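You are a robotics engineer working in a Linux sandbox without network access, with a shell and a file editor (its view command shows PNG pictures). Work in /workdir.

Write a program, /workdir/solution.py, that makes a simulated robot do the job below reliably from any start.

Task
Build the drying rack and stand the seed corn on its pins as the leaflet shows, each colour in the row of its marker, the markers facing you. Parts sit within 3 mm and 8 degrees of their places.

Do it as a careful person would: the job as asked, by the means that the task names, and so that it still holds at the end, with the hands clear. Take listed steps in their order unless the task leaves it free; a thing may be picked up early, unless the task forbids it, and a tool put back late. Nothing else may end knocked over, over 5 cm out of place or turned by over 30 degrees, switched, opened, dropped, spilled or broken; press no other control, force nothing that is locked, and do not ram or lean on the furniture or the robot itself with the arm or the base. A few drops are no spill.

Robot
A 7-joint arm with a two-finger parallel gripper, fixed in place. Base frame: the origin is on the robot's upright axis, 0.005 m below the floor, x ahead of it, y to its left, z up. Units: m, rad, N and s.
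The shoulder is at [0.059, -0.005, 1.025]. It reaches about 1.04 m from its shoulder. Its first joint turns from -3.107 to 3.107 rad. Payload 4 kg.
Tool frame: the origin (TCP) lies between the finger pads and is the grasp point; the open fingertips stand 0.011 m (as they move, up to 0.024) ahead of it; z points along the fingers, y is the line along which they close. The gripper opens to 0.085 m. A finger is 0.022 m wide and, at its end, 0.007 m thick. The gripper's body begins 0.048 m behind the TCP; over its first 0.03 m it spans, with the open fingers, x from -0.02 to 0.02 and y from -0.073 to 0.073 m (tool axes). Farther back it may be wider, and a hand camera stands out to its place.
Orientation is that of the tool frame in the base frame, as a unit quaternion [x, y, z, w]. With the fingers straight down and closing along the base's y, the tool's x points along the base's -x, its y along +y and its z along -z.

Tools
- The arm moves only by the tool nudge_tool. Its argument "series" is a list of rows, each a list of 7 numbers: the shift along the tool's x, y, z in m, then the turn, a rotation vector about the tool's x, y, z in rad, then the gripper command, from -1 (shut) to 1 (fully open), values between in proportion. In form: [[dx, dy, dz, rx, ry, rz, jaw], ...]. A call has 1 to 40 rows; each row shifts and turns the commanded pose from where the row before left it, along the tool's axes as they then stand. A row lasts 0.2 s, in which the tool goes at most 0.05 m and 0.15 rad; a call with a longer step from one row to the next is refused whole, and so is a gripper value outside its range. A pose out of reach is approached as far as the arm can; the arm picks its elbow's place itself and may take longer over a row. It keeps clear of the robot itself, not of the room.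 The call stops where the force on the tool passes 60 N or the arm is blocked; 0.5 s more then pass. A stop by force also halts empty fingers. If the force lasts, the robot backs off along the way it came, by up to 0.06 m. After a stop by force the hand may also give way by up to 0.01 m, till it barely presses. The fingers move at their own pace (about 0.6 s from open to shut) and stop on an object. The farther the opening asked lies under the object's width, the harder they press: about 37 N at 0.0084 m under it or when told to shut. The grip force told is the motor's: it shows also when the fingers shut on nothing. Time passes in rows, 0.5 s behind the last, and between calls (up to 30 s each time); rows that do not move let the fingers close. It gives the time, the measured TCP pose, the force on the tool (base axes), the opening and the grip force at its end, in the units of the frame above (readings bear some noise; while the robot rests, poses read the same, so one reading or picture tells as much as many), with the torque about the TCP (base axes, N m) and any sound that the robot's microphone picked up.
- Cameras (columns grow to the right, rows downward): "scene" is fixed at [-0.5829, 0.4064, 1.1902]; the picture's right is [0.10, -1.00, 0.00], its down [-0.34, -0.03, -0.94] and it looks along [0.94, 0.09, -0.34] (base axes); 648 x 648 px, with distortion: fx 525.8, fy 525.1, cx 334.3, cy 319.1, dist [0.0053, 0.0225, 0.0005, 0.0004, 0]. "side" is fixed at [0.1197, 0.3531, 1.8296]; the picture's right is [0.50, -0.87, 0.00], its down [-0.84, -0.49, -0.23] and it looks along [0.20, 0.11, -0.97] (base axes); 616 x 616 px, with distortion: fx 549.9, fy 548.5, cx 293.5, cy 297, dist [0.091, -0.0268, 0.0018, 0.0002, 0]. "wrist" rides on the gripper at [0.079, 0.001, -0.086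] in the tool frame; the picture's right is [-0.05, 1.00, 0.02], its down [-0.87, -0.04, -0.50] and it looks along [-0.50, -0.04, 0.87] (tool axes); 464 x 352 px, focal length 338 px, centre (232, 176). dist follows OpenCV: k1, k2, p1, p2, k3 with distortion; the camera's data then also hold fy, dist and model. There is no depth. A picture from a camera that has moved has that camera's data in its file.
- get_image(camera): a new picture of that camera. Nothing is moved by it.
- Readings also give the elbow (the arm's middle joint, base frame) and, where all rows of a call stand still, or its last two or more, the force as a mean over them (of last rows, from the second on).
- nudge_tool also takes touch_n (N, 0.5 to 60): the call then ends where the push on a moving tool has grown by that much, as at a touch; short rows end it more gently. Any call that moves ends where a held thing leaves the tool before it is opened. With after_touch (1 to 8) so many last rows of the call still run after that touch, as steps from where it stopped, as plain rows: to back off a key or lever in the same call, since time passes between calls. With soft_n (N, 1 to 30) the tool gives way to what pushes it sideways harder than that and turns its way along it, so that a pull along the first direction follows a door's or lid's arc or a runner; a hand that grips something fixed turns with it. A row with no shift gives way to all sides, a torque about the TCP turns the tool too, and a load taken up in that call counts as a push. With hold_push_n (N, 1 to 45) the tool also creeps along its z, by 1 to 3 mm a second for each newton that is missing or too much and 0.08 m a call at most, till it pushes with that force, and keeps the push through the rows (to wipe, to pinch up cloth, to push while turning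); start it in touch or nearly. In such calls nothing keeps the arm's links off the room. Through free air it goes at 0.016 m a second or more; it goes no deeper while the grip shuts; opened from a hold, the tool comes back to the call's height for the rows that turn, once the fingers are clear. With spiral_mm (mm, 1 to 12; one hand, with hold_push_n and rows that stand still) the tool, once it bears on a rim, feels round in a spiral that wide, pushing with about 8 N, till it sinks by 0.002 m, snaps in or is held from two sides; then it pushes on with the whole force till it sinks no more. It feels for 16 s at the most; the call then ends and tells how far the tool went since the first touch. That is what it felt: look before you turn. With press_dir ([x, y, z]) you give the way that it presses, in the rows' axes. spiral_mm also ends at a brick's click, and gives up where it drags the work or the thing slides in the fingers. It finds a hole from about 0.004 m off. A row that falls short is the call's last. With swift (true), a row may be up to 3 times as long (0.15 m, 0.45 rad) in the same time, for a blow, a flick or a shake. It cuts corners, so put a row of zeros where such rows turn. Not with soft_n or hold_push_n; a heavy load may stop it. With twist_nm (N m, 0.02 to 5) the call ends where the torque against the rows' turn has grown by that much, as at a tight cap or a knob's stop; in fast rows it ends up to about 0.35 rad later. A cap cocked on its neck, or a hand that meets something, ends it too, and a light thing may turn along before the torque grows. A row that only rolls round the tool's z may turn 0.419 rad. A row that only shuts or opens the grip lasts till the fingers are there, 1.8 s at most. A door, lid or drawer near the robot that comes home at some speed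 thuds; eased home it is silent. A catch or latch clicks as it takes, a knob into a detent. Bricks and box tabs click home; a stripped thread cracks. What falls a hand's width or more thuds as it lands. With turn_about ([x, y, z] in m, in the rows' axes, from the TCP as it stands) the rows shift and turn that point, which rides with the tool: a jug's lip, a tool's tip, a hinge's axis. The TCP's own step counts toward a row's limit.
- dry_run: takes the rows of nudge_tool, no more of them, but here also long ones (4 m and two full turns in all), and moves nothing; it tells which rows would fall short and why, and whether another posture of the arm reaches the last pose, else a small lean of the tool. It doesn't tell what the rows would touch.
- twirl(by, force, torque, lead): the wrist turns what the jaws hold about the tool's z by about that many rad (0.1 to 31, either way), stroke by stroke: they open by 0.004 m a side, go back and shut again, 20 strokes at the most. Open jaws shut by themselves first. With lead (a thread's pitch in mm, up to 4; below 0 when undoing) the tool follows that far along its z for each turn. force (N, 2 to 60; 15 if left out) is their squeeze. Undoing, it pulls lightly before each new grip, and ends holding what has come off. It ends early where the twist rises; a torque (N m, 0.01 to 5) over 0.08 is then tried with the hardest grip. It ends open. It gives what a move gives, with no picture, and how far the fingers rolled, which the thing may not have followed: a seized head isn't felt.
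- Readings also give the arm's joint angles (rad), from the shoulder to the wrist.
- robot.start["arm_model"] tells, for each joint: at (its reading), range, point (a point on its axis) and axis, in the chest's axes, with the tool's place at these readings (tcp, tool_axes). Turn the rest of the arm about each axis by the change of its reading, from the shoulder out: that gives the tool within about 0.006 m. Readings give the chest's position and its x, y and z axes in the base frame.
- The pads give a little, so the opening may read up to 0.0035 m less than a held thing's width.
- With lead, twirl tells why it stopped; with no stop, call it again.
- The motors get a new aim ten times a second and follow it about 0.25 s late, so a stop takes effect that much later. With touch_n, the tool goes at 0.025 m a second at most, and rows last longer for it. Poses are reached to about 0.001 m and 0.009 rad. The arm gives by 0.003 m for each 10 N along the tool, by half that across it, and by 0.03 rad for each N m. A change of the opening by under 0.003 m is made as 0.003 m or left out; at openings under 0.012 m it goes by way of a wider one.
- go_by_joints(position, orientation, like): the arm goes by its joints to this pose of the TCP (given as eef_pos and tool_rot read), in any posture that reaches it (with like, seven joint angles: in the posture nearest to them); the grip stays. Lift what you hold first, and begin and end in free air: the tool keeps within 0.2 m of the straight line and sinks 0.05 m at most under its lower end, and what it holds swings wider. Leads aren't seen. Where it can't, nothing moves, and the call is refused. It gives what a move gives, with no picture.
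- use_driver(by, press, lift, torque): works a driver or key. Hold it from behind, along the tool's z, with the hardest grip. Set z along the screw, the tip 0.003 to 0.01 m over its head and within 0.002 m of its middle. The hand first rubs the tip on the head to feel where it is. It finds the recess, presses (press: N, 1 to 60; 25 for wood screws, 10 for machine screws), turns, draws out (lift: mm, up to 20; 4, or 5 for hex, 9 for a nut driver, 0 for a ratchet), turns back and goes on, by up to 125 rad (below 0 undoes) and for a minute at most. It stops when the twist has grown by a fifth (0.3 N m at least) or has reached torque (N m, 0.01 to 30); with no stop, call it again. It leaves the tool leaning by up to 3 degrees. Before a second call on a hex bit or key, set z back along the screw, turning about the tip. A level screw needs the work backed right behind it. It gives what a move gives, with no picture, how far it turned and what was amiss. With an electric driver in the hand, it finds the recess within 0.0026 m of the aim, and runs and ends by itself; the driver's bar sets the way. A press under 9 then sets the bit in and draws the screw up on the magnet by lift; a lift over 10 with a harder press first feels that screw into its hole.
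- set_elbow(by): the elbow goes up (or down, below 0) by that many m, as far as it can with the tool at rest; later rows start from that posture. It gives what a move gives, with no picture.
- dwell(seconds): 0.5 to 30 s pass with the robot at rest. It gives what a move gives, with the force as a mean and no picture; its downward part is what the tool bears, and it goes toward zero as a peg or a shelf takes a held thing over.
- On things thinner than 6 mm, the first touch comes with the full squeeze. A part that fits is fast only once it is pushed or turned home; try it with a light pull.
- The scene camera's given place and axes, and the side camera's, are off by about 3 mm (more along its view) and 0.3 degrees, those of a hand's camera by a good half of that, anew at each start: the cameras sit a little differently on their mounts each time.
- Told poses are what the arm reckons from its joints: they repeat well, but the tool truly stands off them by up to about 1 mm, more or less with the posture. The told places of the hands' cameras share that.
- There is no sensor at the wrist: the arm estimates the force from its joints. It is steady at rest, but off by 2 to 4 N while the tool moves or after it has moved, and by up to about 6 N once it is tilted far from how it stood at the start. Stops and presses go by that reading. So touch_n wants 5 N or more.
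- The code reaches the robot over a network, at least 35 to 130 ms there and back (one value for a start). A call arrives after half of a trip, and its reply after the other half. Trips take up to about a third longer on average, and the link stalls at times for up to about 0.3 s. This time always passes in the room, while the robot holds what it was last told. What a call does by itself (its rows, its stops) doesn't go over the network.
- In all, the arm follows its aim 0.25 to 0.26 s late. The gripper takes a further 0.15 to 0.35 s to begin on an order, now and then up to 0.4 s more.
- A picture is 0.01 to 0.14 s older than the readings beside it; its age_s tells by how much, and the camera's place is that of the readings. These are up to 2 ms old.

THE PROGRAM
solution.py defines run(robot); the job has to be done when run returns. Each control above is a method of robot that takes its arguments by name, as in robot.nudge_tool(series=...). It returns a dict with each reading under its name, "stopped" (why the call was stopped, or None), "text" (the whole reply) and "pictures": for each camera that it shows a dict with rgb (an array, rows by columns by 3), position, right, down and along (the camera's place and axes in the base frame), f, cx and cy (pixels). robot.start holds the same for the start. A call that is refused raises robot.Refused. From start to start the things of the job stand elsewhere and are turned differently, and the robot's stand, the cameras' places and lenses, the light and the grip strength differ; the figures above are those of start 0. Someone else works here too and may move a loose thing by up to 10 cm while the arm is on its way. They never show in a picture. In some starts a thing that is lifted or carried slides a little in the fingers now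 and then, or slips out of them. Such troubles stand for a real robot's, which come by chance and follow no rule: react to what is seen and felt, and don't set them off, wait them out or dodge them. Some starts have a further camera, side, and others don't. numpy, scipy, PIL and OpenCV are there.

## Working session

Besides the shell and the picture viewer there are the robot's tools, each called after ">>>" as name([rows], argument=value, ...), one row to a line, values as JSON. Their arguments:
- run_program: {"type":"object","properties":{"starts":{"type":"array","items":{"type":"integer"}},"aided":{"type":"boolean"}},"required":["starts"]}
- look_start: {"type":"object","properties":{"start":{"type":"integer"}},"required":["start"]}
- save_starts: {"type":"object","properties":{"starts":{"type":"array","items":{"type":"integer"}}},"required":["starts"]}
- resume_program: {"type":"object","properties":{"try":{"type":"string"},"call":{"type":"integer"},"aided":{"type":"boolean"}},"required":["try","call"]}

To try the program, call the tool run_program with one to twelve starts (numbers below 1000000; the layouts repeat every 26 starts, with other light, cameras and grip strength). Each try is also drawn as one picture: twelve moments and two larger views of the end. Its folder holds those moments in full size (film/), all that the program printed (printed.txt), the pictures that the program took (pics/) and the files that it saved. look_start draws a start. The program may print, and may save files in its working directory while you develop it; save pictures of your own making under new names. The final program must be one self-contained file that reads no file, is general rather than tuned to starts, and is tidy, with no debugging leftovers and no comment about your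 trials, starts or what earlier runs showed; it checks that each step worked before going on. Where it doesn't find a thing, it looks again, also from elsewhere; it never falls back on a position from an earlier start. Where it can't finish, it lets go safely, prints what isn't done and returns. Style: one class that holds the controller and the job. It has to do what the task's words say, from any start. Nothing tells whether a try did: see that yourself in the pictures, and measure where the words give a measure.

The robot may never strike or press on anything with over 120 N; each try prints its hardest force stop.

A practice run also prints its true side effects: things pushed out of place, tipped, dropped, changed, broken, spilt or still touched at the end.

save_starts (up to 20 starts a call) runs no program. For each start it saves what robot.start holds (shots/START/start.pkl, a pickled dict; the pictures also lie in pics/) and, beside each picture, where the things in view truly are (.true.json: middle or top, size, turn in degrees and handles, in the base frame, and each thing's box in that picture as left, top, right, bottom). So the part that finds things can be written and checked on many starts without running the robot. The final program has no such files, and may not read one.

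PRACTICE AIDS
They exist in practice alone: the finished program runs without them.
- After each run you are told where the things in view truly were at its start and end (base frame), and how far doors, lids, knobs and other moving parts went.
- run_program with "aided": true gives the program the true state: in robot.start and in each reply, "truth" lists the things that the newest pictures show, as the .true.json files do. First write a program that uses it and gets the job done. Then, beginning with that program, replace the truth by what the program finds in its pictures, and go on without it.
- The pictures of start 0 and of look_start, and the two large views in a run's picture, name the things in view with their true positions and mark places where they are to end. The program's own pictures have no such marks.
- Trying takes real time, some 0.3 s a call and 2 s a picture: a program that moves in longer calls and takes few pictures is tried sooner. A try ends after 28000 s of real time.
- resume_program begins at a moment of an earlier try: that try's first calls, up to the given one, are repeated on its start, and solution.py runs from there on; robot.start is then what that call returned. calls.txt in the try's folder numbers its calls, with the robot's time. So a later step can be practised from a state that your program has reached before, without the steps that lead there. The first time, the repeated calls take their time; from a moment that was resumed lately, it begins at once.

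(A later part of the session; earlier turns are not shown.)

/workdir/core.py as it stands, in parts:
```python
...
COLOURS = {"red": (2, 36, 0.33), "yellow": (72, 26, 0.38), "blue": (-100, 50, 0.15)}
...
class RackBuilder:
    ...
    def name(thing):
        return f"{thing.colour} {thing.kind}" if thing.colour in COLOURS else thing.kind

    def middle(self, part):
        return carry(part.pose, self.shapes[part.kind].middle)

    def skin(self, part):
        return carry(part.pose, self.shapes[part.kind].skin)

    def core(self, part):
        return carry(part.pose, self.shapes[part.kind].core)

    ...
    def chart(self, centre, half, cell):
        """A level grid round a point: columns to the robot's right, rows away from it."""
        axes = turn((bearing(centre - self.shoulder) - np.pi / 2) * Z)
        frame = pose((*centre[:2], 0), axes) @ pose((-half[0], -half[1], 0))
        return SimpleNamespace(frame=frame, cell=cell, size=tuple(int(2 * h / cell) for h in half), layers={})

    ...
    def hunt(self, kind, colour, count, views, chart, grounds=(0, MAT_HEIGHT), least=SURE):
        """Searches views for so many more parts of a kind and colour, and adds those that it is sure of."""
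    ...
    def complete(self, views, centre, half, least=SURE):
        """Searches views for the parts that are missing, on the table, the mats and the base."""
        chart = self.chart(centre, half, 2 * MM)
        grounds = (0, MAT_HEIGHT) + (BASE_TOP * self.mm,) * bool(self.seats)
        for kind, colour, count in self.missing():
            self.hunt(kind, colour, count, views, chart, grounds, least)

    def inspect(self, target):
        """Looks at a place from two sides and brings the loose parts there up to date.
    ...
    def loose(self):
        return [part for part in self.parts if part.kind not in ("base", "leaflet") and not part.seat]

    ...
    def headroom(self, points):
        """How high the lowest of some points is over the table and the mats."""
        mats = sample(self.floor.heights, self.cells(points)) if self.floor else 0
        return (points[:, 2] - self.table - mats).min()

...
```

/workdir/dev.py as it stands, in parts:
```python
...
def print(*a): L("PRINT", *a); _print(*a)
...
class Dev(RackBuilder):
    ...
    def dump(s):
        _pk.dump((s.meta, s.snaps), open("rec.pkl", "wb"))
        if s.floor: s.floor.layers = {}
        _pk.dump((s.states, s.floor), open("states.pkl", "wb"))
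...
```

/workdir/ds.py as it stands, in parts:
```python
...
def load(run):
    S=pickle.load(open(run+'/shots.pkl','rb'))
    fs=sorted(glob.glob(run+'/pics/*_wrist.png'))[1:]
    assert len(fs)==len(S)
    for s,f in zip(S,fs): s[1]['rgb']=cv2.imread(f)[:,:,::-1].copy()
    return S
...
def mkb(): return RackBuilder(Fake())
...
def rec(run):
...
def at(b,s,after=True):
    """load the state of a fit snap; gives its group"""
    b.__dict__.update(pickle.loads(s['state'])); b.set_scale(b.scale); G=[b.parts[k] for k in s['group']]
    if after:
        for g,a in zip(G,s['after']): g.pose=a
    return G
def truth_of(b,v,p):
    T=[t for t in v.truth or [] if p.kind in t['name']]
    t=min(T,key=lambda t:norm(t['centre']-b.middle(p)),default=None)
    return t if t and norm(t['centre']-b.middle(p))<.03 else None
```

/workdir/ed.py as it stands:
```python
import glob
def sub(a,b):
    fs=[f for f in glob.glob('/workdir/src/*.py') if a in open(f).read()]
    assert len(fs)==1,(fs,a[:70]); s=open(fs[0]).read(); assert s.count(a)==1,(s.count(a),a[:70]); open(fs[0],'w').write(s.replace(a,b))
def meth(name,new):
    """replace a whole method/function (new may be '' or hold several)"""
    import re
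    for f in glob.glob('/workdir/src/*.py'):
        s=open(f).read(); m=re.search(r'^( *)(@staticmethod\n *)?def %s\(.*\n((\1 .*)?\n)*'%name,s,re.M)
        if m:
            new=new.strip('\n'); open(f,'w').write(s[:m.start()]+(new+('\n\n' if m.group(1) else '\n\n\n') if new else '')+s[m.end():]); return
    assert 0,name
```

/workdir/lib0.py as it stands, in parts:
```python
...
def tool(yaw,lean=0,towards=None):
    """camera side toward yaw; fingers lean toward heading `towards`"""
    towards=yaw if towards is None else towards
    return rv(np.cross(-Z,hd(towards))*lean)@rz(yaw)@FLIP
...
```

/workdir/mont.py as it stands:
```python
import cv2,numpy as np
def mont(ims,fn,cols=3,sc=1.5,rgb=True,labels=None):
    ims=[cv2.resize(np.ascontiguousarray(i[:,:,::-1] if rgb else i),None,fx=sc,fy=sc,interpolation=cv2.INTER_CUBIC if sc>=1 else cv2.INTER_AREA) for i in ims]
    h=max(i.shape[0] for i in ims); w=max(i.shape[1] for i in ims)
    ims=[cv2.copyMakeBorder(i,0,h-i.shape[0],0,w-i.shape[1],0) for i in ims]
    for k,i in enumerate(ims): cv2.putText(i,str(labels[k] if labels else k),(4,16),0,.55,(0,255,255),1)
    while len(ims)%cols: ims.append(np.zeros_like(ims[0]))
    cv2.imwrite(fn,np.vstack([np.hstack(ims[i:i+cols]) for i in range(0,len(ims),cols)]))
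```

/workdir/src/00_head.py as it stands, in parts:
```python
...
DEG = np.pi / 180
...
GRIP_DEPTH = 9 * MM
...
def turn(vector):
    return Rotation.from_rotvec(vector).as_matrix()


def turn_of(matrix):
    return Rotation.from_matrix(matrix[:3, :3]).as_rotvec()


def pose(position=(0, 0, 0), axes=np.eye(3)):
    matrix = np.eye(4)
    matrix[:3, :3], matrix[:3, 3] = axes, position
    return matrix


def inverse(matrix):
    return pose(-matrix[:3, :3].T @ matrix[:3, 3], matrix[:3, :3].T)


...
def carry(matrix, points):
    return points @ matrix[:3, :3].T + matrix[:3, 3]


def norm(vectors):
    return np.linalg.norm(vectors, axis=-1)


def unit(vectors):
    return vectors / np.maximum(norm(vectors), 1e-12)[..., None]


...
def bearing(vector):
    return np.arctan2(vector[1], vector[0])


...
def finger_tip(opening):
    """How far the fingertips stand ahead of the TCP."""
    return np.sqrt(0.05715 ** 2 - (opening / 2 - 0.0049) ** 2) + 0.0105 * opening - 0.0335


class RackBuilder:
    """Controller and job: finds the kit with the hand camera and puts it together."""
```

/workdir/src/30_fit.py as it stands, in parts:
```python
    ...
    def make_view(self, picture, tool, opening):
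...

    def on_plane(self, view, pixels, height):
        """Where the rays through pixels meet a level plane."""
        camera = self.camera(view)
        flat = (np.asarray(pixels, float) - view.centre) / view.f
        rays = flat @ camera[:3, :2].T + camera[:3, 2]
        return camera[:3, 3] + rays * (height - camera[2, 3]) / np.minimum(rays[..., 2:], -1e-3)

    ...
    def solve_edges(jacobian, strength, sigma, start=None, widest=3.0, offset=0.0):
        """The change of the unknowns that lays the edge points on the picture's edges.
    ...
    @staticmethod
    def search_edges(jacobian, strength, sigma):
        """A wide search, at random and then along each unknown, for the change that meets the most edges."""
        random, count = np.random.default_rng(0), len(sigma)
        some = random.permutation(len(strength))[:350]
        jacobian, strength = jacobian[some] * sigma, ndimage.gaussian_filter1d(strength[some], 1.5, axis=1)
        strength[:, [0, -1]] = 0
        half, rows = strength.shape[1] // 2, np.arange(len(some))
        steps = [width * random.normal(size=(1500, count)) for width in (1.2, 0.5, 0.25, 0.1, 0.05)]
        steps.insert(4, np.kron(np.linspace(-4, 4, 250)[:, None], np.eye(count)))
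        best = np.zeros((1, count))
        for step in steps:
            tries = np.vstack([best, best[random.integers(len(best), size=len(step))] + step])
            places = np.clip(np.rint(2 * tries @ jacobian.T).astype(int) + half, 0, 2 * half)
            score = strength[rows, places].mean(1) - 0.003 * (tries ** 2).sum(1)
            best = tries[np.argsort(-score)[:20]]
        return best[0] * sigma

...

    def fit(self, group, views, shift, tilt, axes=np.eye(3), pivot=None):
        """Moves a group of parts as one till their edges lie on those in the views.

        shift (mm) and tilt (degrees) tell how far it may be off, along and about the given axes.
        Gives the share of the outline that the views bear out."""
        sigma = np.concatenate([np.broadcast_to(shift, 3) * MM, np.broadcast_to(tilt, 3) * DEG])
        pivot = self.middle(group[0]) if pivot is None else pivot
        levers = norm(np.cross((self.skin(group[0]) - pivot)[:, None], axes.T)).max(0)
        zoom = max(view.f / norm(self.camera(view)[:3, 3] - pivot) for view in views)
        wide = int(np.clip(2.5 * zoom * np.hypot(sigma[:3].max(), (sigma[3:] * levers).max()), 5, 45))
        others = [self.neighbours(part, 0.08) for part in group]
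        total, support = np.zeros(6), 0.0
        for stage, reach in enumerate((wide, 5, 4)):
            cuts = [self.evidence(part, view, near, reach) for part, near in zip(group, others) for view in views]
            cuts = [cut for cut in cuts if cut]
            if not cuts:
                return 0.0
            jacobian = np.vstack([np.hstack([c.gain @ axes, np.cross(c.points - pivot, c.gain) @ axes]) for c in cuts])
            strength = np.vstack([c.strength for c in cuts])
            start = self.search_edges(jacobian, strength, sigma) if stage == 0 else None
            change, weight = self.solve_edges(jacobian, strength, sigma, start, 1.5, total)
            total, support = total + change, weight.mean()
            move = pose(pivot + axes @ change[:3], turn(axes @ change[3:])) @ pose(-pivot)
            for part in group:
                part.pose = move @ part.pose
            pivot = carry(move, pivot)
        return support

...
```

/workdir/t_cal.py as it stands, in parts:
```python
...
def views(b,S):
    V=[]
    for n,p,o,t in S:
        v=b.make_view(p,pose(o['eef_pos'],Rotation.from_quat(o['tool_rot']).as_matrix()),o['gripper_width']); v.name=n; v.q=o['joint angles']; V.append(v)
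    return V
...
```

```bash
cd /workdir && cat mk.py res.py stats.py t_hold.py seg.sh show.py; export OMP_NUM_THREADS=1; python3 stats.py 010 | cut -c1-260
```

```text
import glob,sys
def source(): return ''.join(open(f).read() for f in sorted(glob.glob('/workdir/src/*.py')))
if __name__=='__main__':
    s=source(); open('/workdir/core.py','w').write(s)
    if len(sys.argv)>1:
        if sys.argv[1]!='final':
            for f in sys.argv[1:]: s+='\n\n'+open(f).read()
        open('/workdir/solution.py','w').write(s)
"""python3 res.py RUN state# [extra.py] -> solution.py that restores that state and goes on"""
import sys,pickle,zlib,base64,numpy as np,mk
run,k=sys.argv[1],int(sys.argv[2])
states,floor=pickle.load(open('runs/%s/states.pkl'%run,'rb'))
n,name,st=states[k]; floor.places=floor.places.astype('f4')[:1,:1]
blob=base64.b64encode(zlib.compress(pickle.dumps((st,floor)))).decode()
s=mk.source()+'\n\n'+open('dev.py').read()+'''
def restore(b):
    import zlib,base64
    st,floor=_pk.loads(zlib.decompress(base64.b64decode(%r)))
    b.__dict__.update(_pk.loads(st)); b.floor=floor; b.set_scale(b.scale); b.note(b.robot.nudge_tool(series=[[0,0,0,0,0,0,b.jaw]]))
    rows, columns = np.indices(floor.size[::-1]) * floor.cell
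    floor.places = carry(floor.frame, np.stack([columns, rows, b.table + floor.heights], -1))
def main(b):
    restore(b); b.build()
'''%blob
for f in sys.argv[3:]: s+='\n\n'+open(f).read()
open('solution.py','w').write(s); print('resume',run,'call',n,name,len(s))
import sys,glob,re
for r in sorted(glob.glob('runs/%s_*'%sys.argv[1])):
    o=r[-7:]
    for l in open(r+'/log.txt'):
        if '=== FILL' in l:
            w=l.split(); o+=' |'+w[4]+w[w.index('try')-1][0]
        elif 'lower short' in l: o+=' %d'%round(float(l.split()[4]))
        elif 'NOT SEATED' in l: o+=' NS'
        elif 'PRINT' in l: o+=' '+('slip' if 'slipped' in l else 'gone' if 'no longer' in l else 'reach' if 'reach' in l else '!')
        elif 'real' in l: o+='  '+l.strip()
    print(o)
from ds import *
import sys
A={}
for r in sorted(glob.glob('runs/%s_*'%sys.argv[1])):
    if not os.path.exists(r+'/rec.pkl'): continue
    meta,S=pickle.load(open(r+'/rec.pkl','rb')); b=mkb(); last=None
    for k,s in enumerate(S):
        if 'pick' in s['who']: last=k
        elif s['who'][0]=='see_hold' and last is not None:
            D=[]
            for q,after in ((S[last],True),(s,False)):
                b.__dict__.update(pickle.loads(q['state'])); p=b.parts[q['group'][0]]
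                if after: p.pose=q['after'][0]
                t=truth_of(b,SimpleNamespace(truth=meta[q['views'][0]][3]),p)
                if t: D.append(((t['centre']-b.middle(p))*1e3@turn(bearing(b.tool[:3,0])*Z),t['tilt']))
            last=None
            if len(D)==2:
                d=D[1][0]-D[0][0]; A.setdefault(p.kind,[]).append(d)
                if norm(d)>2.6 or D[1][1]>1: print(r[-2:],k,p.kind,d.round(1),D[0][1],D[1][1])
for k,v in A.items(): v=np.array(v); print(k,len(v),np.median(v,0),1.48*np.median(abs(v-np.median(v,0)),0))
#!/bin/bash
# seg.sh RUN "FILL 11 .* try 1" [lines]
grep -A${3:-30} -m1 "=== $2" runs/$1/log.txt | grep -v "force on the tool changed" | cut -c1-${4:-150}
"""python3 show.py RUN v1 v2 ... [--sc 1] : montage of wrist views"""
from ds import *
import sys
b,V,S=rec('runs/'+sys.argv[1]); I=[int(a) for a in sys.argv[2:]]
mont([V[i].raw for i in I],'v/a.png',3,1,labels=I)
start26 1 |0s -1 NS |0s NS 0 |1s -1 NS |1s NS 0 |2r 0 |3r 1 |4r 1 |5m 4 4 4 4 5 5 ! 2 |5m 7 28 9 30 31 31 ! 7 |5m slip |5m 2 |5m 2 |5m 0 |5m 9 30 10 15 16 16 ! slip NS |4r NS 1 |6m 3 3 4 24 25 24 ! 1 |6m 4 10 11 11 12 12 ! 3 |6m 1 |7m 6 7 7 28 28 29 ! -2 |7m 1
start27 |0s 0 |1s 5 -2 |2r 0 |3r 1 |4r 2 |5m -2 |6m 0 |7m 2 |8e 1 |9e 0 |10e 2 |11e -2 |12e -2 |13e 2 |14e 2 |15e -1 |16e gone |16e gone |16e gone |16e gone |16e gone |16e gone |16e gone !  621 1054s real 1181 cpu 93
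start28 |0s 6 7 8 1 |1s 0 |2r 1 |3r 1 |4r 1 |5m 2 |6m 2 |7m 3 3 3 5 27 7 ! 4 |7m 4 5 5 26 7 27 ! 3 |7m 3 4 4 24 23 6 ! 2 |7m 3 4 5 32 31 31 ! 7 |7m 2 |8e -1 |9e 0 |10e -2 |10e slip |10e reach |10e reach |10e reach |10e reach |10e reach |11e 1 |12e 1 |13e 1 |14
start29 |0s 5 -1 |1s 0 |2r 1 |3r 0 |4r 1 |5m 2 |6m 2 |7m 0 |8e 4 3 4 5 5 6 ! 3 NS |5m NS 4 2 |8e 3 4 6 8 7 7 ! 5 NS |5m NS 1 |8e 3 4 5 27 7 7 ! 4 |8e 2 |9e 3 4 4 4 28 7 ! 6 |9e 3 4 5 27 7 29 ! 6 NS |7m NS 2 |9e 5 4 4 5 6 6 ! 4 |9e 3 4 6 28 6 28 ! 6 NS |6m |9e 
start30 |0s -1 |1s 4 5 6 2 NS |1s NS 6 0 |2r 1 |3r 0 |4r 0 |5m 1 |6m 5 3 3 3 2 |7m 0 |8e 3 4 5 5 5 4 ! 4 |8e 4 4 4 0 |9e 0 |10e 2 |11e 2 |12e -1 |13e -3 |14e 15 15 14 12 12 10 ! 0 |14e 0 |15e -3 |16e 24 23 23 23 24 2 !  848 1379s real 1613 cpu 100
start31 |0s 5 6 7 -2 |1s 0 |2r 0 |3r 0 NS |3r NS -2 |4r 1 |5m 3 5 12 31 31 31 ! 8 |5m 3 4 9 29 29 30 ! 7 |5m 3 4 5 26 7 7 ! 4 |5m 8 28 9 30 30 30 ! 10 |5m 2 |6m 0 |7m 1 |8e 1 |9e 2 |10e 1 |11e 8 9 34 34 34 34 ! 4 NS |6m NS 27 28 30 11 6 7 ! 19 |6m reach |6m re
start32 |0s -2 |1s 7 0 |2r -1 |3r 2 |4r 2 |5m 0 |6m 2 |7m 3 4 10 30 31 30 ! 9 NS |5m NS 0 |7m 3 |7m 1 |7m 0 |8e 0 |9e 1 |10e 0 |11e 5 6 6 7 8 6 ! 7 NS NS |5m NS -1 |7m NS 2 |11e 2 |12e 0 |13e 3 4 4 5 5 4 ! 2 NS NS |5m NS 0 |7m NS 0 |13e 3 4 5 5 5 5 ! 3 NS |5m 
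start33
start34 |0s 6 8 10 3 8 6 ! -1 |0s 1 |1s 2 |2r 1 |3r 0 |4r 1 |5m 4 4 4 4 4 4 ! 0 |5m 2 |6m 2 |7m 1 |8e 1 |9e 7 34 33 35 33 33 ! 11 NS |5m NS 7 8 8 30 30 10 ! 7 |5m NS 5 6 8 29 9 31 ! 7 |5m NS 1 |9e 4 3 3 3 4 4 ! 2 NS |5m NS 8 8 9 30 30 9 ! 8 |5m NS 0 |9e 1 |10e
start35 -2 |0s 2 |1s -1 |2r 2 |3r 1 |4r 1 |5m 2 |6m 1 |7m -1 |7m 1 |7m 2 |8e 2 3 3 25 26 4 ! 2 |8e 3 2 |9e 1 |10e -3 |10e 2 |11e 0 |12e 2 |13e 0 |14e 0 |15e 25 25 24 25 13 7 ! 1 NS NS |7m gone 0 |7m |14e |15e 2 |16e 26 7 7 -4 NS |16e reach |16e reach |16e ! ! 
start36 |0s 6 5 7 -3 |1s 6 0 |2r 2 |3r 1 |4r reach |4r reach |4r reach |4r reach |4r reach |4r reach |4r reach |6m -2 |7m 0 |11e 0 |12e 0 |13e -2 |14e -2 |15e -1 |16e -5 NS |16e reach |16e reach |16e ! !  578 961s real 1070 cpu 82
start37 |0s 1 NS |0s NS 7 6 6 1 |1s 6 6 6 7 12 5 ! 2 |1s 4 5 6 6 2 |2r 1 |3r 1 |4r 1 |5m 2 |6m 4 5 26 25 25 2 NS |6m reach |6m 7 7 6 7 27 6 ! 4 |6m 2 |7m 2 |8e 2 |9e 0 |10e -2 |11e 0 |12e 1 |13e 1 |14e 0 |15e 2 |16e 1 !  909 1469s real 1603 cpu 99
```

```bash
cd /workdir && ls runs/010_start30 | head -20; ls runs/010_start30/film | head -20; du -sh runs; df -h . | tail -1
```

```text
calls.txt
film
film.png
log.txt
pics
printed.txt
rec.pkl
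solution.py
states.pkl
00_0s.png
01_39s.png
02_75s.png
03_162s.png
04_231s.png
05_327s.png
06_457s.png
07_638s.png
08_835s.png
09_1036s.png
10_1212s.png
11_1379s.png
1.8G	runs
/dev/vda        252G  3.4G   78G   5% /
```

```bash
cd /workdir && cat runs/010_start33/printed.txt | tail -5; tail -3 runs/010_start33/log.txt; tail -2 runs/010_start33/calls.txt | cut -c1-200; export OMP_NUM_THREADS=1; python3 mk.py; python3 t_hold.py 010 | tail -50; cat t_off.py; free -m
```

```text
57 99s hunt s#4 side wood 2 v9-22 ['0.82', '0.81'] 
57 99s hunt s#5 rail wood 3 v9-22 ['0.89', '0.89', '0.89'] 
57 99s hunt s#6 marker red 1 v9-22 ['0.84L'] 
56 99.2 s nudge_tool
57 99.3 s get_image
26 8 ear [-3.5 -1.1 -1.2] 92 2
26 149 marker [ 0.2 -0.3 -4.2] 0 2
26 203 marker [0.9 0.3 0. ] 116 115
26 207 marker [ 0.3  0.3 -0.3] 101 101
26 308 marker [ 0.1 -0.4 -4.3] 0 1
26 365 marker [ 0.2  0.4 -5.7] 0 1
26 451 ear [-0.  -0.4 -4.4] 0 0
26 520 ear [ 2.4 -1.3 -2.3] 93 3
28 29 side [-1.1  0.8 -4.1] 0 1
28 72 rail [-0.2  0.8 -6.8] 0 0
28 298 ear [-1.9  1.6 -0.3] 92 92
29 333 ear [ 0.2 -2.4 -1.7] 0 0
29 467 ear [ 1.6 -2.1 -0.4] 92 92
29 471 ear [-6.5  1.5  0.8] 92 2
30 36 side [-0.4  2.6 -0.2] 0 0
30 45 side [0.1 3.  0.2] 0 0
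30 226 ear [ 0.4 -2.6  0.9] 0 1
30 333 ear [ 4.2 -0.5 -7.8] 92 10
31 725 ear [0.2 0.7 0.3] 0 2
32 151 marker [-1.1  0.6 -0.7] 101 101
32 155 marker [ 2.1 -0.2 -2.2] 101 3
34 367 ear [-1.  -0.1  0.7] 0 2
34 450 ear [1.4 0.3 2.9] 92 5
34 535 ear [-6.   3.3  2. ] 92 2
35 118 marker [ 0.5  0.8 -0.2] 101 101
35 122 marker [ 2.9 -0.5 -3.5] 101 3
35 239 ear [ 0.1 -1.   0.2] 0 2
35 247 ear [-0.4 -0.3  0.7] 0 2
35 296 marker [-0.4  6.2 -0.9] 11 2
36 48 rail [ 0.7 -2.1  1.8] 0 1
36 123 ear [-0.7  0.6 -0. ] 0 2
37 277 ear [ 1.2 -2.2  0.8] 0 2
37 295 ear [ 0.7 -0.5 -0. ] 0 2
ear 105 [-0.02 -0.19  0.27] [0.66 0.84 0.54]
side 28 [-0.08 -0.12 -0.4 ] [0.5  0.95 0.4 ]
rail 34 [-0.04 -0.23 -0.1 ] [0.52 0.61 0.64]
marker 77 [-0.04 -0.07  0.  ] [0.61 0.72 0.48]
from ds import *
import time,sys
for r in RUNS[int(sys.argv[1])::2]:
    b,V,P=scene(r); S=V[:13]; b.balance_white(S); t0=time.time()
    b.base=P[0]; b.table=P[0].pose[2,3]; b.parts=[P[0]]; m=b.middle(b.base); away=heading(b.azimuth(m))
    b.leaflet=b.hunt('leaflet','white',1,V[:15],b.chart(m+.32*away,(.7,.35),.005),[0],.7)[0]
    b.complete(S,m,WORK_AREA); b.map_floor(S)
    (rows,l1),(steps,l2)=(b.read_colours(s,V[13]) for s in (PICTURED_ROWS,STEP_ICONS)); print('%.2f %.2f'%(l1,l2),end=' ')
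    print(r[-2:],''.join(c[0] for c in rows+steps),b.missing(),' '.join('%d%s'%(p.score*100,'' if p.pose[2,2]>.9 else 'L') for p in b.parts[1:]),'%.0fs'%(time.time()-t0),flush=True)
    b.floor.layers={}; b.robot=None; pickle.dump((b,rows,steps),open('v/b%s.pkl'%r[-2:],'wb'))
               total        used        free      shared  buff/cache   available
Mem:            3983         398        3136          13         681        3584
Swap:              0           0           0
```

```bash
cd /workdir && export OMP_NUM_THREADS=1 && cat > e.py <<'E'
from ed import *
sub('''            self.hunt(kind, colour, count, views, chart, grounds, least)
''','''            self.hunt(kind, colour, count, views, chart, grounds, least)
            chart.layers = {key: layer for key, layer in chart.layers.items() if key[0] in ("seen", "cos", "sin")}
''')
sub('''

class RackBuilder:
    """Controller and job: finds the kit with the hand camera and puts it together."""

''','''

''')
meth('on_plane','')
sub('def search_edges(jacobian, strength, sigma):','def search_edges(jacobian, strength, sigma, firm):')
sub('- 0.003 * (tries ** 2)','- 0.003 * firm * (tries ** 2)')
sub('def fit(self, group, views, shift, tilt, axes=np.eye(3), pivot=None):','def fit(self, group, views, shift, tilt, axes=np.eye(3), pivot=None, firm=1):')
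sub('''along and about the given axes.
        Gives the share''','''along and about the given axes,
        firm how much that weighs against the views. Gives the share''')
sub('self.search_edges(jacobian, strength, sigma) if','self.search_edges(jacobian, strength, sigma, firm) if')
sub('self.solve_edges(jacobian, strength, sigma, start, 1.5, total)','self.solve_edges(jacobian, strength, sigma / firm, start, 1.5, total)')
E
python3 e.py; python3 mk.py; python3 t_mem.py
cat > mk_hold.py <<'E'
from ds import *
import sys
C=[]
for r in sorted(glob.glob('runs/%s_*'%sys.argv[1])):
    if not os.path.exists(r+'/rec.pkl'): continue
    b,V,S=rec(r); last=None; seen=set()
    meta,_=pickle.load(open(r+'/rec.pkl','rb'))
    for k,s in enumerate(S):
        if 'pick' in s['who']: last=k; n=0
        elif s['who'][0]=='see_hold' and last is not None and s['views'][0] not in seen:
            seen.add(s['views'][0]); p=at(b,S[last])[0]; t0=truth_of(b,SimpleNamespace(truth=meta[S[last]['views'][0]][3]),p); lying=p.pose[2,2]<.95
            p=at(b,s,False)[0]; v=V[s['views'][0]]; t=truth_of(b,v,p)
            if t and (n==0 or n in(2,4)): C.append(dict(id='%s/%d'%(r[-2:],k),state=s['state'],pic=dict(meta[v.id][0],rgb=v.raw),tool=v.tool,opening=v.opening,t=t,n=n,lying=lying,kind=p.kind,colour=p.colour))
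            n+=1; V.clear()
pickle.dump(C,open('v/hold%s.pkl'%sys.argv[1],'wb')); print(len(C))
E
python3 mk_hold.py 010
```

```text
load 120 120 0.3
st 130 124 0.3
views 139 139 0.4
maps 245 246 0.6
{'edges': dtype('complex64'), 'busy': dtype('float32'), 'white': dtype('float32'), 'wood': dtype('float32'), 'smooth': dtype('float32'), 'red': dtype('float32'), 'yellow': dtype('float32'), 'blue': dtype('float32')}
complete 333 248 25.8
[] 92 88 86 80 90 89 86 85 81 80 81 81 88 88 88 83 86 77
368
```

```bash
cd /workdir && export OMP_NUM_THREADS=1 && cat > b_hold.py <<'E'
from ds import *
import sys
C=[c for c in pickle.load(open('v/hold010.pkl','rb')) if c['n']==0 and not c['lying']]
b=mkb()
def go(name,f,show=False):
    A={}
    for c in C:
        b.__dict__.update(pickle.loads(c['state'])); p=b.held; v=b.make_view(c['pic'],c['tool'],c['opening']); p0=p.pose.copy()
        r=f(p,v); R=turn(bearing(b.tool[:3,0])*Z)
        d=(b.middle(p)-c['t']['centre'])*1e3@R; foot=(p.pose-p0)[:3,3]*1e3@R; rot=norm(turn_of(p.pose@inverse(p0)))/DEG
        A.setdefault(p.kind,[]).append([*d,foot[0],rot,r or 0])
        if show and (norm(d[:2])>2.2 or abs(d[2])>3 or abs(foot[0])>2): print(c['id'],b.name(p),d.round(1),'foot',foot.round(1),'rot %.1f'%rot,c['t']['tilt'],'%.2f'%(r or 0))
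    print(name)
    for k,a in A.items():
        a=np.array(a); print('  %6s'%k,len(a),'mean',a.mean(0),'sd',a.std(0),'max',abs(a).max(0)[:5])
def fit(shift,tilt,firm):
    def f(p,v):
        contact=carry(b.tool,(finger_tip(b.opening)-GRIP_DEPTH)*Z); y=b.tool[:3,1]; x=unit(np.cross(y,Z)); ax=np.column_stack([x,y,np.cross(x,y)])
        return b.fit([p],[v],shift,tilt,ax,contact,firm)
    return f
if __name__=='__main__':
    go('prior',lambda p,v:0,True)
    for firm in (1,4,8): go('firm %d'%firm,fit((1,.4,3),(.7,2,.3),firm))
E
python3 b_hold.py
```

```text
26/149 red marker [0.7 0.2 5.8] foot [0. 0. 0.] rot 0.0 2 0.00
26/308 yellow marker [0.8 0.3 4.8] foot [0. 0. 0.] rot 0.0 1 0.00
26/365 blue marker [0.2 0.1 6.3] foot [0. 0. 0.] rot 0.0 1 0.00
26/451 yellow ear [-0.2  0.3  4.1] foot [0. 0. 0.] rot 0.0 0 0.00
27/146 yellow ear [-4.3  0.  -8.3] foot [0. 0. 0.] rot 0.0 1 0.00
28/29 side [ 0.4 -0.4  4.5] foot [0. 0. 0.] rot 0.0 1 0.00
28/72 rail [ 0.3 -0.5  7.1] foot [0. 0. 0.] rot 0.0 0 0.00
28/189 red marker [1.9 0.5 3.4] foot [0. 0. 0.] rot 0.0 0 0.00
29/520 yellow ear [ 3.7 -0.3  1. ] foot [0. 0. 0.] rot 0.0 1 0.00
29/579 yellow ear [-1.7  0.7 -3.2] foot [0. 0. 0.] rot 0.0 0 0.00
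30/120 yellow marker [ 2.3 -0.   1.6] foot [0. 0. 0.] rot 0.0 0 0.00
31/715 red ear [-2.2 -0.3 -1.9] foot [0. 0. 0.] rot 0.0 1 0.00
36/28 side [-6.3  1.  -5.4] foot [0. 0. 0.] rot 0.0 1 0.00
36/48 rail [-0.4  1.2 -4.8] foot [0. 0. 0.] rot 0.0 1 0.00
prior
    side 28 mean [-0.15 -0.2  -0.56  0.    0.    0.  ] sd [1.29 0.58 1.56 0.   0.   0.  ] max [6.26 1.2  5.44 0.   0.  ]
    rail 34 mean [-0.08  0.03  0.05  0.    0.    0.  ] sd [0.77 0.52 1.64 0.   0.   0.  ] max [1.85 1.24 7.15 0.   0.  ]
  marker 70 mean [0.33 0.08 0.53 0.   0.   0.  ] sd [0.95 0.47 1.6  0.   0.   0.  ] max [2.3  1.15 6.3  0.   0.  ]
     ear 97 mean [ 0.02 -0.05 -0.43  0.    0.    0.  ] sd [1.06 0.48 1.49 0.   0.   0.  ] max [4.28 1.35 8.29 0.   0.  ]
firm 1
    side 28 mean [-0.52 -0.15 -1.03 -0.07  0.81  0.87] sd [0.89 0.6  1.6  1.46 0.54 0.04] max [2.97 1.33 6.11 5.17 2.6 ]
    rail 34 mean [-0.04  0.05 -0.07 -0.04  0.9   0.82] sd [0.67 0.39 1.2  0.58 0.67 0.06] max [1.64 0.91 4.16 1.23 2.79]
  marker 70 mean [ 0.34  0.05 -0.22 -0.68  1.87  0.78] sd [1.07 0.46 1.9  0.76 1.01 0.07] max [2.14 1.12 5.01 1.9  3.64]
     ear 97 mean [ 0.16 -0.12  0.23  0.25  1.01  0.76] sd [1.04 0.57 1.91 1.12 0.57 0.15] max [3.48 1.47 9.88 2.67 2.64]
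firm 4
    side 28 mean [-0.47 -0.16 -0.66 -0.21  0.44  0.86] sd [1.11 0.59 1.41 0.58 0.3  0.06] max [5.75 1.22 6.68 1.41 1.24]
    rail 34 mean [-0.02  0.06 -0.    0.03  0.29  0.8 ] sd [0.7  0.42 1.02 0.21 0.23 0.07] max [1.49 0.8  2.98 0.43 0.85]
  marker 70 mean [ 0.27  0.07  0.45 -0.21  0.46  0.77] sd [0.96 0.45 1.27 0.37 0.31 0.07] max [2.13 1.05 4.05 1.26 1.3 ]
     ear 97 mean [ 0.05 -0.05 -0.43  0.03  0.38  0.72] sd [0.97 0.49 1.52 0.53 0.31 0.15] max [3.8  1.36 9.83 1.54 1.32]
firm 8
    side 28 mean [-0.42 -0.18 -0.61 -0.19  0.33  0.83] sd [1.22 0.59 1.2  0.27 0.25 0.1 ] max [6.29 1.21 5.24 0.95 1.25]
    rail 34 mean [-0.08  0.05  0.03 -0.01  0.12  0.77] sd [0.73 0.48 1.62 0.09 0.07 0.12] max [1.69 1.18 7.02 0.31 0.28]
  marker 70 mean [ 0.28  0.08  0.64 -0.11  0.18  0.74] sd [0.95 0.47 1.46 0.17 0.14 0.09] max [2.22 1.11 6.16 0.66 0.6 ]
     ear 97 mean [ 0.02 -0.05 -0.41 -0.03  0.17  0.69] sd [1.03 0.48 1.48 0.22 0.16 0.15] max [4.29 1.35 8.24 0.68 0.97]
```

```bash
cd /workdir && export OMP_NUM_THREADS=1 && cat > t_z.py <<'E'
from ds import *
import sys
for r in sorted(glob.glob('runs/%s_*'%sys.argv[1])):
    if not os.path.exists(r+'/states.pkl'): continue
    st,fl=pickle.load(open(r+'/states.pkl','rb')); b=mkb(); b.floor=fl
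    F=[s for s in st if s[1]=='fill']; b.__dict__.update(pickle.loads(F[0][2]))
    f=lambda p:'%s%d%s'%(p.kind[0],round(b.headroom(b.skin(p))*1e3),'' if p.pose[2,2]>.99 else '(%d)'%(np.arccos(p.pose[2,2])/DEG))
    print(r[-2:],'survey',' '.join(f(p) for p in b.loose()))
    o=[]
    meta,S=pickle.load(open(r+'/rec.pkl','rb'))
    for s in S:
        if 'pick' in s['who']: p=at(b,s)[0]; o.append(f(p))
    print('   pick  ',' '.join(o))
E
python3 t_z.py 010
```

```text
26 survey e0 e2 e1 e1 e0 e-1(93) e1 e-2 e1 s1 s1 r1 r1 r0 m0 m0 m-1
   pick   e2(93) s0 s8 s-1 s7 r1 r0 r0 m2 m2 m1 m-1(114) m1(105) m0(101) m2 r85 m2 m1 m0 m1 m1 e1 e1 e1 e0 e0 e-1 e-1(97) e0(95) e-1 e-2 e0
27 survey e-1 e-1 e0 e-2 e-1 e1 e0 e0 e0 s-1 s-1 r-1 r-1 r-1 m-1 m0 m-1
   pick   s0 s-2 r0 r0 r0 m-2 m0 m1 e-1 e-1 e-1 e-2 e-8 e2 e0 e-1 e-3 e-2 e-1 e-1 e-2 e-2 e-1
28 survey e2 e1 e1 e0 e1 e1 e2(93) e0 e2 s0 s-1 r0 r0 r0 m1 m2 m2
   pick   s-1 s-1 r0 r0 r0 m2 m0 m2 m3 m3 m2 m2 e1 e1 e0(94) e-2(95) e0 e1 e1 e2 e0 e0
29 survey e2 e-1 e0 e0 e1 e1 e0 e0 e-1 s0 s0 r1 r1 r1 m2 m1 m1
   pick   s-2 s-1 r0 r-1 r1 m2 m1 m2 e0 m99 e1 m96 e1 e0 e0 e1 m53 e1 e0 e1 e0 e0 e-3(92) e-2(93) e0 e1 e0 e2 e-3 e0 e2 e-2
30 survey e1 e1 e4 e-1 e0 e-1 e0 e1 e2 s1 s0 r1 r1 r1 m-1 m-1 m1
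   pick   s-2 s-1 s8 r0 r-3 r-1 m2 m3 m0 e2 e3 e1 e1 e3 e-2 e-3 e0 e0 e3 e-4(99)
31 survey e0 e0 e0 e0 e1 e1 e0 e0 e-5 s0 s-1 r0 r-1 r0 m3 m0 m0
   pick   s-1 s-1 r0 r0 r55 r-1 m1 m1 m1 m0 m1 m0 m0 e-6 e1 e0 e-1 m76 e0 e0 e0 e0 e0 e2 e0 e0 e-1 e-2 e0 m51 m49 e1 m50 m50 e0 e0
32 survey e0 e0 e1 e2 e1 e0 e1 e0 e0 s-1 s-1 r0 r0 r0 m2 m1 m1
   pick   s-2 s-2 r0 r0 r-1 m0 m-1 m-1 m93 m0(99) m-2(98) m-1 e-2 e0 e-1 e-1 m93 m50 e-1 e-2 e0 m94 m50 e0 m93 e0 e-1 e-2 e-1 e1 e0
34 survey e1 e1(93) e-3 e0 e-3 e2(92) e1 e-1 e0 s0 s0 r1 r1 r1 m1 m-1 m0
   pick   s0 s0 s-1 r-1 r0 r0 m3 m2 m1 m1 e1 e-1 m100 m100 m99 e2 m101 m100 e1 e0 e-1 e0 e1 e2(95) m76 e-6 e-1 e-1(94)
35 survey e-1 e2 e0 e-1 e1 e1 e-2 e-2 e-2(94) s0 s-1 r0 r0 r0 m0(101) m2 m-1
   pick   e-1(79) s0 s-1 r-1 r-1 r-1 m0 m-1 m0(98) m-3(98) m1 e0 e1 e-2 e-2(96) e-4(99) e-2 e-1 e-1 e-1 e-1 m50 e1 e-1
36 survey e-1 e0 e2 e-1 e1 e1 e0 e-1 e-2 s-1 s0 r0 r0 r-4 m1 m0 m0
   pick   s-2 s-7 r-2 r-6 m-1 m-1 e-2 e0 e-1 e-1 e0 e0
37 survey e2 e1 e4 e1 e0 e2 e1 e1 e-2 s0 s0 r0 r0 r0 m1 m1 m0
   pick   s-1 s10 s-1 s-1 r0 r0 r0 m1 m2 m78 m77 m2 e1 e1 e0 e-1 e0 e0 e1 e-2 e1
```

```bash
cd /workdir && export OMP_NUM_THREADS=1 && cat > b2.py <<'E'
from b_hold import *
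import core
old=RackBuilder.maps
def two(p,v):
    p0=p.pose; a=fit((1,.4,3),(.7,2,.3),6)(p,v); pa=p.pose; p.pose=p0
    m=fit((.5,.4,6),(.7,1,.3),1)(p,v); pm=p.pose; p.pose=p0
    w=fit((5,.4,6),(.7,8,.3),1)(p,v); pw=p.pose; p.pose=pa
    R.append((b.name(p),a,m,w,(pm-p0)[2,3]*1e3)); return a
for extra in (0,14):
    core.COLOURS.update({k:(h,l+extra,d) for k,(h,l,d) in core.COLOURS.items()})
    R=[]; go('x',two)
    for n in sorted({r[0] for r in R}):
        a=np.array([r[1:] for r in R if r[0]==n]); print(n,len(a),'firm',np.percentile(a[:,0],(0,10,50)),'gain z',np.percentile(a[:,1]-a[:,0],(50,90,100)),'gain wide',np.percentile(a[:,2]-a[:,0],(50,90,100)))
    for c,r in zip(C,R):
        b.__dict__.update(pickle.loads(c['state'])); dz=(c['t']['centre']-b.middle(b.held))[2]*1e3
        if extra and (abs(dz)>3.3 or r[3]-r[1]>.12 or abs(r[4])>4.5): print(c['id'],r[0],np.round(r[1:],2),'true dz %.1f'%dz)
E
python3 b2.py | grep -v "mean \["
```

```text
x
blue ear 19 firm [0.52 0.56 0.7 ] gain z [0.02 0.09 0.17] gain wide [0.03 0.12 0.19]
blue marker 26 firm [0.53 0.6  0.69] gain z [0.05 0.11 0.24] gain wide [0.04 0.11 0.23]
rail 34 firm [0.44 0.66 0.82] gain z [0.02 0.07 0.38] gain wide [0.02 0.07 0.38]
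red ear 33 firm [0.49 0.53 0.79] gain z [0.05 0.09 0.15] gain wide [0.06 0.1  0.16]
red marker 27 firm [0.55 0.7  0.8 ] gain z [0.01 0.06 0.29] gain wide [0.   0.07 0.31]
side 28 firm [0.48 0.79 0.87] gain z [0.01 0.07 0.28] gain wide [0.01 0.1  0.31]
yellow ear 45 firm [0.   0.6  0.71] gain z [0.05 0.15 0.35] gain wide [0.09 0.15 0.49]
yellow marker 17 firm [0.65 0.69 0.79] gain z [0.03 0.09 0.14] gain wide [0.   0.06 0.09]
x
blue ear 19 firm [0.58 0.62 0.75] gain z [0.02 0.09 0.17] gain wide [0.04 0.09 0.19]
blue marker 26 firm [0.53 0.59 0.7 ] gain z [0.05 0.11 0.23] gain wide [0.03 0.12 0.23]
rail 34 firm [0.44 0.66 0.82] gain z [0.02 0.07 0.38] gain wide [0.02 0.07 0.38]
red ear 33 firm [0.64 0.71 0.82] gain z [0.03 0.1  0.24] gain wide [0.05 0.12 0.25]
red marker 27 firm [0.55 0.71 0.79] gain z [0.02 0.06 0.31] gain wide [-0.    0.08  0.32]
side 28 firm [0.48 0.79 0.87] gain z [0.01 0.07 0.28] gain wide [0.01 0.1  0.31]
yellow ear 45 firm [0.   0.59 0.7 ] gain z [0.05 0.16 0.35] gain wide [0.1  0.17 0.49]
yellow marker 17 firm [0.66 0.69 0.78] gain z [0.03 0.08 0.13] gain wide [0.   0.09 0.13]
26/149 red marker [ 0.55  0.86  0.87 -3.09] true dz -5.8
26/308 yellow marker [ 0.8   0.87  0.83 -4.  ] true dz -4.8
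26/365 blue marker [ 0.58  0.81  0.81 -5.34] true dz -6.3
26/451 yellow ear [ 0.65  0.72  0.82 -5.82] true dz -4.1
26/529 blue ear [0.76 0.86 0.85 5.45] true dz 1.1
26/537 blue ear [0.6  0.67 0.72 6.43] true dz 1.4
27/146 yellow ear [ 0.21  0.56  0.71 -8.58] true dz 8.3
28/29 side [ 0.91  0.91  0.92 -3.91] true dz -4.5
28/72 rail [ 0.49  0.86  0.84 -6.02] true dz -7.1
28/189 red marker [ 0.83  0.8   0.8  -1.95] true dz -3.4
28/366 yellow ear [ 0.72  0.88  0.88 -0.59] true dz -0.9
29/9 side [0.69 0.82 0.84 0.78] true dz 1.2
29/132 red marker [0.6  0.83 0.85 0.72] true dz -1.0
29/333 red ear [ 0.65  0.89  0.9  -5.9 ] true dz -2.7
29/482 yellow ear [0.63 0.75 0.78 1.09] true dz 0.0
29/520 yellow ear [0.59 0.78 0.81 5.39] true dz -1.0
29/558 yellow ear [0.66 0.77 0.79 3.19] true dz -0.2
30/249 yellow ear [ 0.59  0.75  0.78 -1.57] true dz -2.3
30/278 red ear [ 0.64  0.75  0.81 -0.39] true dz 0.5
31/140 blue marker [ 0.58  0.7   0.72 -3.7 ] true dz -1.4
31/214 blue marker [ 0.53  0.63  0.7  -3.02] true dz 0.1
31/811 red ear [ 0.78  0.88  0.9  -1.39] true dz -0.5
32/42 side [0.83 0.73 0.72 6.67] true dz 1.2
32/203 yellow ear [0.59 0.66 0.74 1.09] true dz 0.6
32/264 yellow ear [0.67 0.7  0.79 0.33] true dz 1.5
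32/427 yellow ear [0.73 0.9  0.87 3.37] true dz 0.8
32/451 red ear [0.82 0.86 0.85 5.14] true dz -0.4
34/391 yellow ear [0.62 0.72 0.74 0.43] true dz 1.7
34/430 yellow ear [ 0.64  0.73  0.78 -2.52] true dz 0.6
34/488 yellow marker [0.66 0.79 0.79 0.5 ] true dz 1.2
35/230 yellow ear [0.71 0.76 0.85 0.49] true dz 0.2
35/239 yellow ear [0.72 0.83 0.85 0.54] true dz 0.4
36/9 side [ 0.75  0.85  0.91 -0.13] true dz 1.0
36/28 side [0.48 0.75 0.79 3.56] true dz 5.4
36/48 rail [0.44 0.83 0.82 4.83] true dz 4.8
36/123 yellow ear [ 0.53  0.8   0.8  -1.2 ] true dz -0.4
36/134 yellow ear [0.61 0.69 0.73 0.76] true dz 1.2
36/159 red ear [ 0.7   0.78  0.83 -0.32] true dz -0.5
37/245 red ear [ 0.76  0.86  0.88 -1.05] true dz 0.8
37/295 blue ear [0.63 0.8  0.82 0.55] true dz -1.1
```

```bash
cd /workdir && export OMP_NUM_THREADS=1 && ./seg.sh 010_start28 "FILL 10 .* try 2" 22; echo; grep -n -B12 "slipped" runs/010_start26/log.txt | cut -c1-170 | grep -v "force on the tool ch"
```

```text
676 1092s === FILL 10 blue ear try 2 s#40
681 1101s   f#300 inspect blue ear v164 0.92 d [ 3.6 -0.7  0.1] [ 0.1  1.4 -0.6] TRUE[-0.1 -0.6 -0.8] t92
681 1101s pick s#41 blue ear [45.7 628.2 774.8 | yaw 83.04 tilt 95.96] cost 2.1 gap 9/16 lean 46/50 strain 0.2/0.0 [ 0. 14. 50.]
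685 1110s   f#301 pick blue ear v166 0.88 d [ 0.7 -0.1 -0.1] [ 0.   0.  -0.1] TRUE[-1.3  0.1 -1. ] t92
690 1118s   held w 28.8 28.9
691 1121s    >> nudge_tool {} heard: thud, thud / stopped in row 13: the held thing left the tool; the commanded pose is now the measured one
691 1121s PRINT Trying again: the blue ear slipped out of the fingers.
691 1121s UNWIND [ 0.76  1.08 -1.03  0.76  0.07  1.54  0.95] look_at
699 1135s   f#302 track_rack base v168 0.90 d [ 0. -0.  0.] [ 0.  0. -0.] TRUE[ 0.5 -1.3 -0.2] t0
699 1135s   f#303 check_seat blue marker v167 0.89 d [ 0.2 -0.   0.7] [ 0.1 -0.1  0.2] TRUE[ 0.3 -0.7  1.9] t0
699 1135s   seat blue marker ok [1.0 0.9 2.1 | yaw 179.49 tilt 0.89]
699 1135s   f#304 check_seat yellow marker v167 0.89 d [-0.   0.2 -0. ] [-0.6  0.4 -1.4] TRUE[ 0.1 -1.3  2.6] t0
699 1135s   seat yellow marker ok [0.9 0.6 2.3 | yaw -1.13 tilt 0.55]
699 1135s   f#305 check_seat red marker v167 0.92 d [-0.  -0.  -0.2] [ 0.1  0.3 -1.1] TRUE[ 0.5 -0.8  1.3] t0
699 1135s   seat red marker ok [-1.0 0.3 1.6 | yaw -1.20 tilt 0.87]
699 1135s   f#306 check_seat blue ear v167 0.91 d [ 0.  -0.2 -0. ] [-0.  -0.1 -0. ] 
699 1135s   seat blue ear ok [0.4 0.3 1.3 | yaw -0.17 tilt 0.14]
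699 1135s   f#307 check_seat blue ear v167 0.90 d [-0.  -0.   0.5] [ 0.1 -0.2  0. ] 
699 1135s   seat blue ear ok [0.7 0.1 1.6 | yaw 0.07 tilt 0.42]
699 1135s === FILL 10 blue ear try 3 s#42
699 1135s PRINT Trying again: no blue ear is within reach.
703 1142s   f#308 track_rack base v170 0.90 d [-0.1  0.1 -0.3] [-0.  0.  0.] TRUE[ 0.5 -1.2 -0.4] t0
703 1142s   f#309 check_seat blue marker v169 0.89 d [-0.3  0.3 -1.2] [-0.3  0.2 -0.3] TRUE[ 0.4 -0.2  0.4] t0

239-467 729s   f#176 check_seat rail v119 0.93 d [-0.2  0.2 -0. ] [-0.1  0.  -0. ] TRUE[ 0.2  0.1 -0.8] t0
240-467 729s   seat rail ok [-0.1 -0.0 0.4 | yaw 0.22 tilt 0.13]
241-467 729s   f#177 check_seat rail v119 0.92 d [-0.2  0.1 -0.1] [-0. -0.  0.] TRUE[-0.4  0.5 -0.8] t0
242-467 729s   seat rail ok [-0.4 0.1 0.3 | yaw 0.13 tilt 0.20]
243-467 729s   f#178 check_seat rail v119 0.91 d [ 0.4 -0.1 -0.1] [ 0.  -0.1 -0. ] TRUE[ 0.1  0.6 -0.7] t0
244-467 729s   seat rail ok [0.2 0.4 0.5 | yaw 0.08 tilt 0.01]
245-467 729s === FILL 5 red marker try 3 s#29
246-472 737s   f#185 inspect red marker v120 0.89 d [-2.7 -0.4 -8.2] [-0.   0.1 -0. ] TRUE[-0.7 -0.9  0.3] t0
247-472 737s pick s#30 red marker [594.7 305.8 753.0 | yaw -5.12 tilt 0.25] cost 0.3 gap 13/9 lean 10/10 strain 0.0/0.0 [-3.  0. 52.]
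248-476 743s   f#188 pick red marker v122 0.89 d [-0.1  0.5  0. ] [ 0.   0.  -0.5] TRUE[-0.2 -0.7  0.3] t0
249-481 751s   held w 7.6 38.0
250-482 753s    >> nudge_tool {} heard: thud / stopped in row 5: the held thing left the tool; the commanded pose is now the measured one
251:482 753s PRINT Trying again: the red marker slipped out of the fingers.
--
319-599 943s   f#234 insert rail v147 0.62 d [-1. -1.  0.] [-0.  0. -0.] TRUE[ 4.7  0.2 -9.6] t2
321-602 948s   lower short 15.5 xy [-0.2 -0.6] F [0.1, -1.2, 4.2] JAM
322-604 949s   f#235 see_hold red marker v148 0.77 d [ 0.2 -0.1  0.1] [ 0. -0. -0.] TRUE[5.3 0.5 7.8] t5
323-604 949s   f#236 see_hold red marker v148 0.78 d [ 0.6 -0.2  1.1] [-0.  0.  0.] TRUE[5.8 0.6 8.8] t5
324-604 949s   f#237 track_rack base v148 0.85 d [0.4 0.1 0.4] [-0.  0.  0.] TRUE[-0.4  0.4 -0.1] t0
325-604 949s   f#238 insert rail v148 0.72 d [-0.7  0.8  0. ] [-0.  0. -0.] TRUE[ 2.1  0.1 -5.3] t0
327-607 953s   lower short 15.6 xy [-0.2  0.6] F [0.6, -0.1, 4.8] JAM
328-608 954s PRINT Trying again: the red marker did not go home.
329-609 960s    >> nudge_tool {} heard: thud
330-610 960s    >> nudge_tool {} stopped in row 1: the held thing left the tool; the commanded pose is now the measured one
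331:610 960s PRINT While putting a part back: the red marker slipped out of the fingers.
--
664-1106 1720s   f#501 see_hold yellow ear v261 0.88 d [ 0.4 -2.1  1.2] [3.5 2.  0.1] TRUE[-2.7  0.4 -0.4] t1
665-1106 1720s   f#502 track_rack base v261 0.82 d [ 0.1 -0.6  0.1] [-0.   0.  -0.2] TRUE[-0.3  1.1 -0.2] t0
666-1106 1720s   f#503 insert rail v261 0.93 d [-0.1 -0.1 -0. ] [0. 0. 0.] TRUE[-0.2  0.8 -0.9] t0
667-1109 1725s   lower short -1.2 xy [-0.1  1.5] F [2.1, 0.3, 8.5] 
668-1117 1736s   f#504 track_rack base v263 0.90 d [-0.1  0.5 -0.3] [-0.   0.   0.2] TRUE[-0.6  0.9 -0.5] t0
669-1117 1736s   f#505 check_seat yellow ear v262 0.92 d [-0.4  0.   0.2] [-0.1 -0.  -0. ] TRUE[-0.5  0.2 -1.4] t0
670-1117 1736s   seat yellow ear ok [-0.6 0.8 -0.7 | yaw 14.98 tilt 0.47]
671-1117 1736s === FILL 13 yellow ear try 1 s#66
672-1122 1744s pick s#67 yellow ear [701.5 305.2 764.3 | yaw -10.63 tilt 97.32] cost 2.1 gap 9/11 lean 47/50 strain 0.1/0.0 [-0. 13. 51.]
673-1126 1752s   f#508 pick yellow ear v266 0.91 d [-0.2 -0.9  0.2] [-0.  -0.   0.2] TRUE[-1.1 -0.2 -0.3] t93
674-1131 1760s   held w 29.6 38.1
675-1132 1760s    >> nudge_tool {} stopped in row 1: the held thing left the tool; the commanded pose is now the measured one
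676:1132 1760s PRINT Trying again: the yellow ear slipped out of the fingers.
```

```bash
cd /workdir && export OMP_NUM_THREADS=1 && python3 - <<'E'
import cv2,glob
from mont import mont
ims=[]
for s in (28,31,36):
    f=sorted(glob.glob('runs/010_start%d/film/*'%s))[-1]; im=cv2.imread(f)[:,:,::-1]; print(im.shape); ims.append(im)
mont(ims,'v/a.png',3,1)
E
```

```text
(400, 640, 3)
(400, 640, 3)
(400, 640, 3)
```

View /workdir/v/a.png

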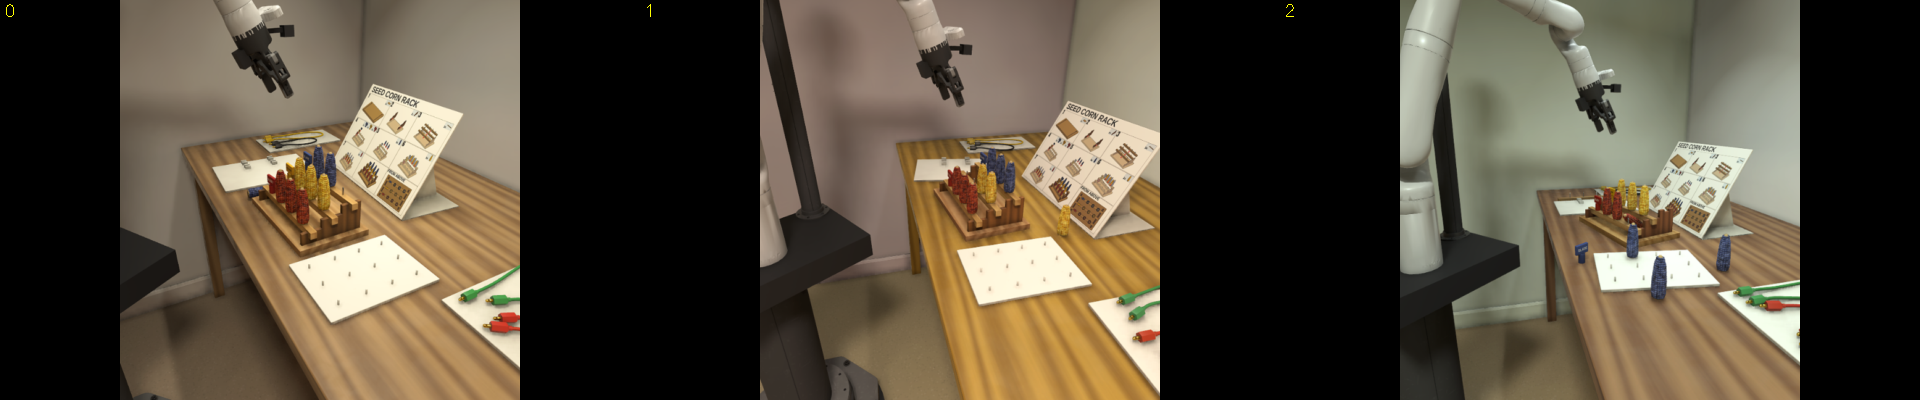

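```bash
cd /workdir && grep -c "^.*  held w" runs/010_start2[68]/log.txt; grep -h "left the tool" runs/0*/log.txt | wc -l; python3 stats.py 010 | grep -o "slip" | wc -l; cat runs/010_start28/printed.txt | tail -30 | cut -c1-400
```

```text
runs/010_start26/log.txt:32
runs/010_start28/log.txt:22
13
5
Trying again: the red marker did not go home.
Trying again: the red marker did not go home.
Trying again: the red marker did not go home.
Trying again: the red marker did not go home.
Trying again: the blue ear slipped out of the fingers.
Trying again: no blue ear is within reach.
Trying again: no blue ear is within reach.
Trying again: no blue ear is within reach.
Trying again: no blue ear is within reach.
Trying again: no blue ear is within reach.
Not in place: blue ear
```

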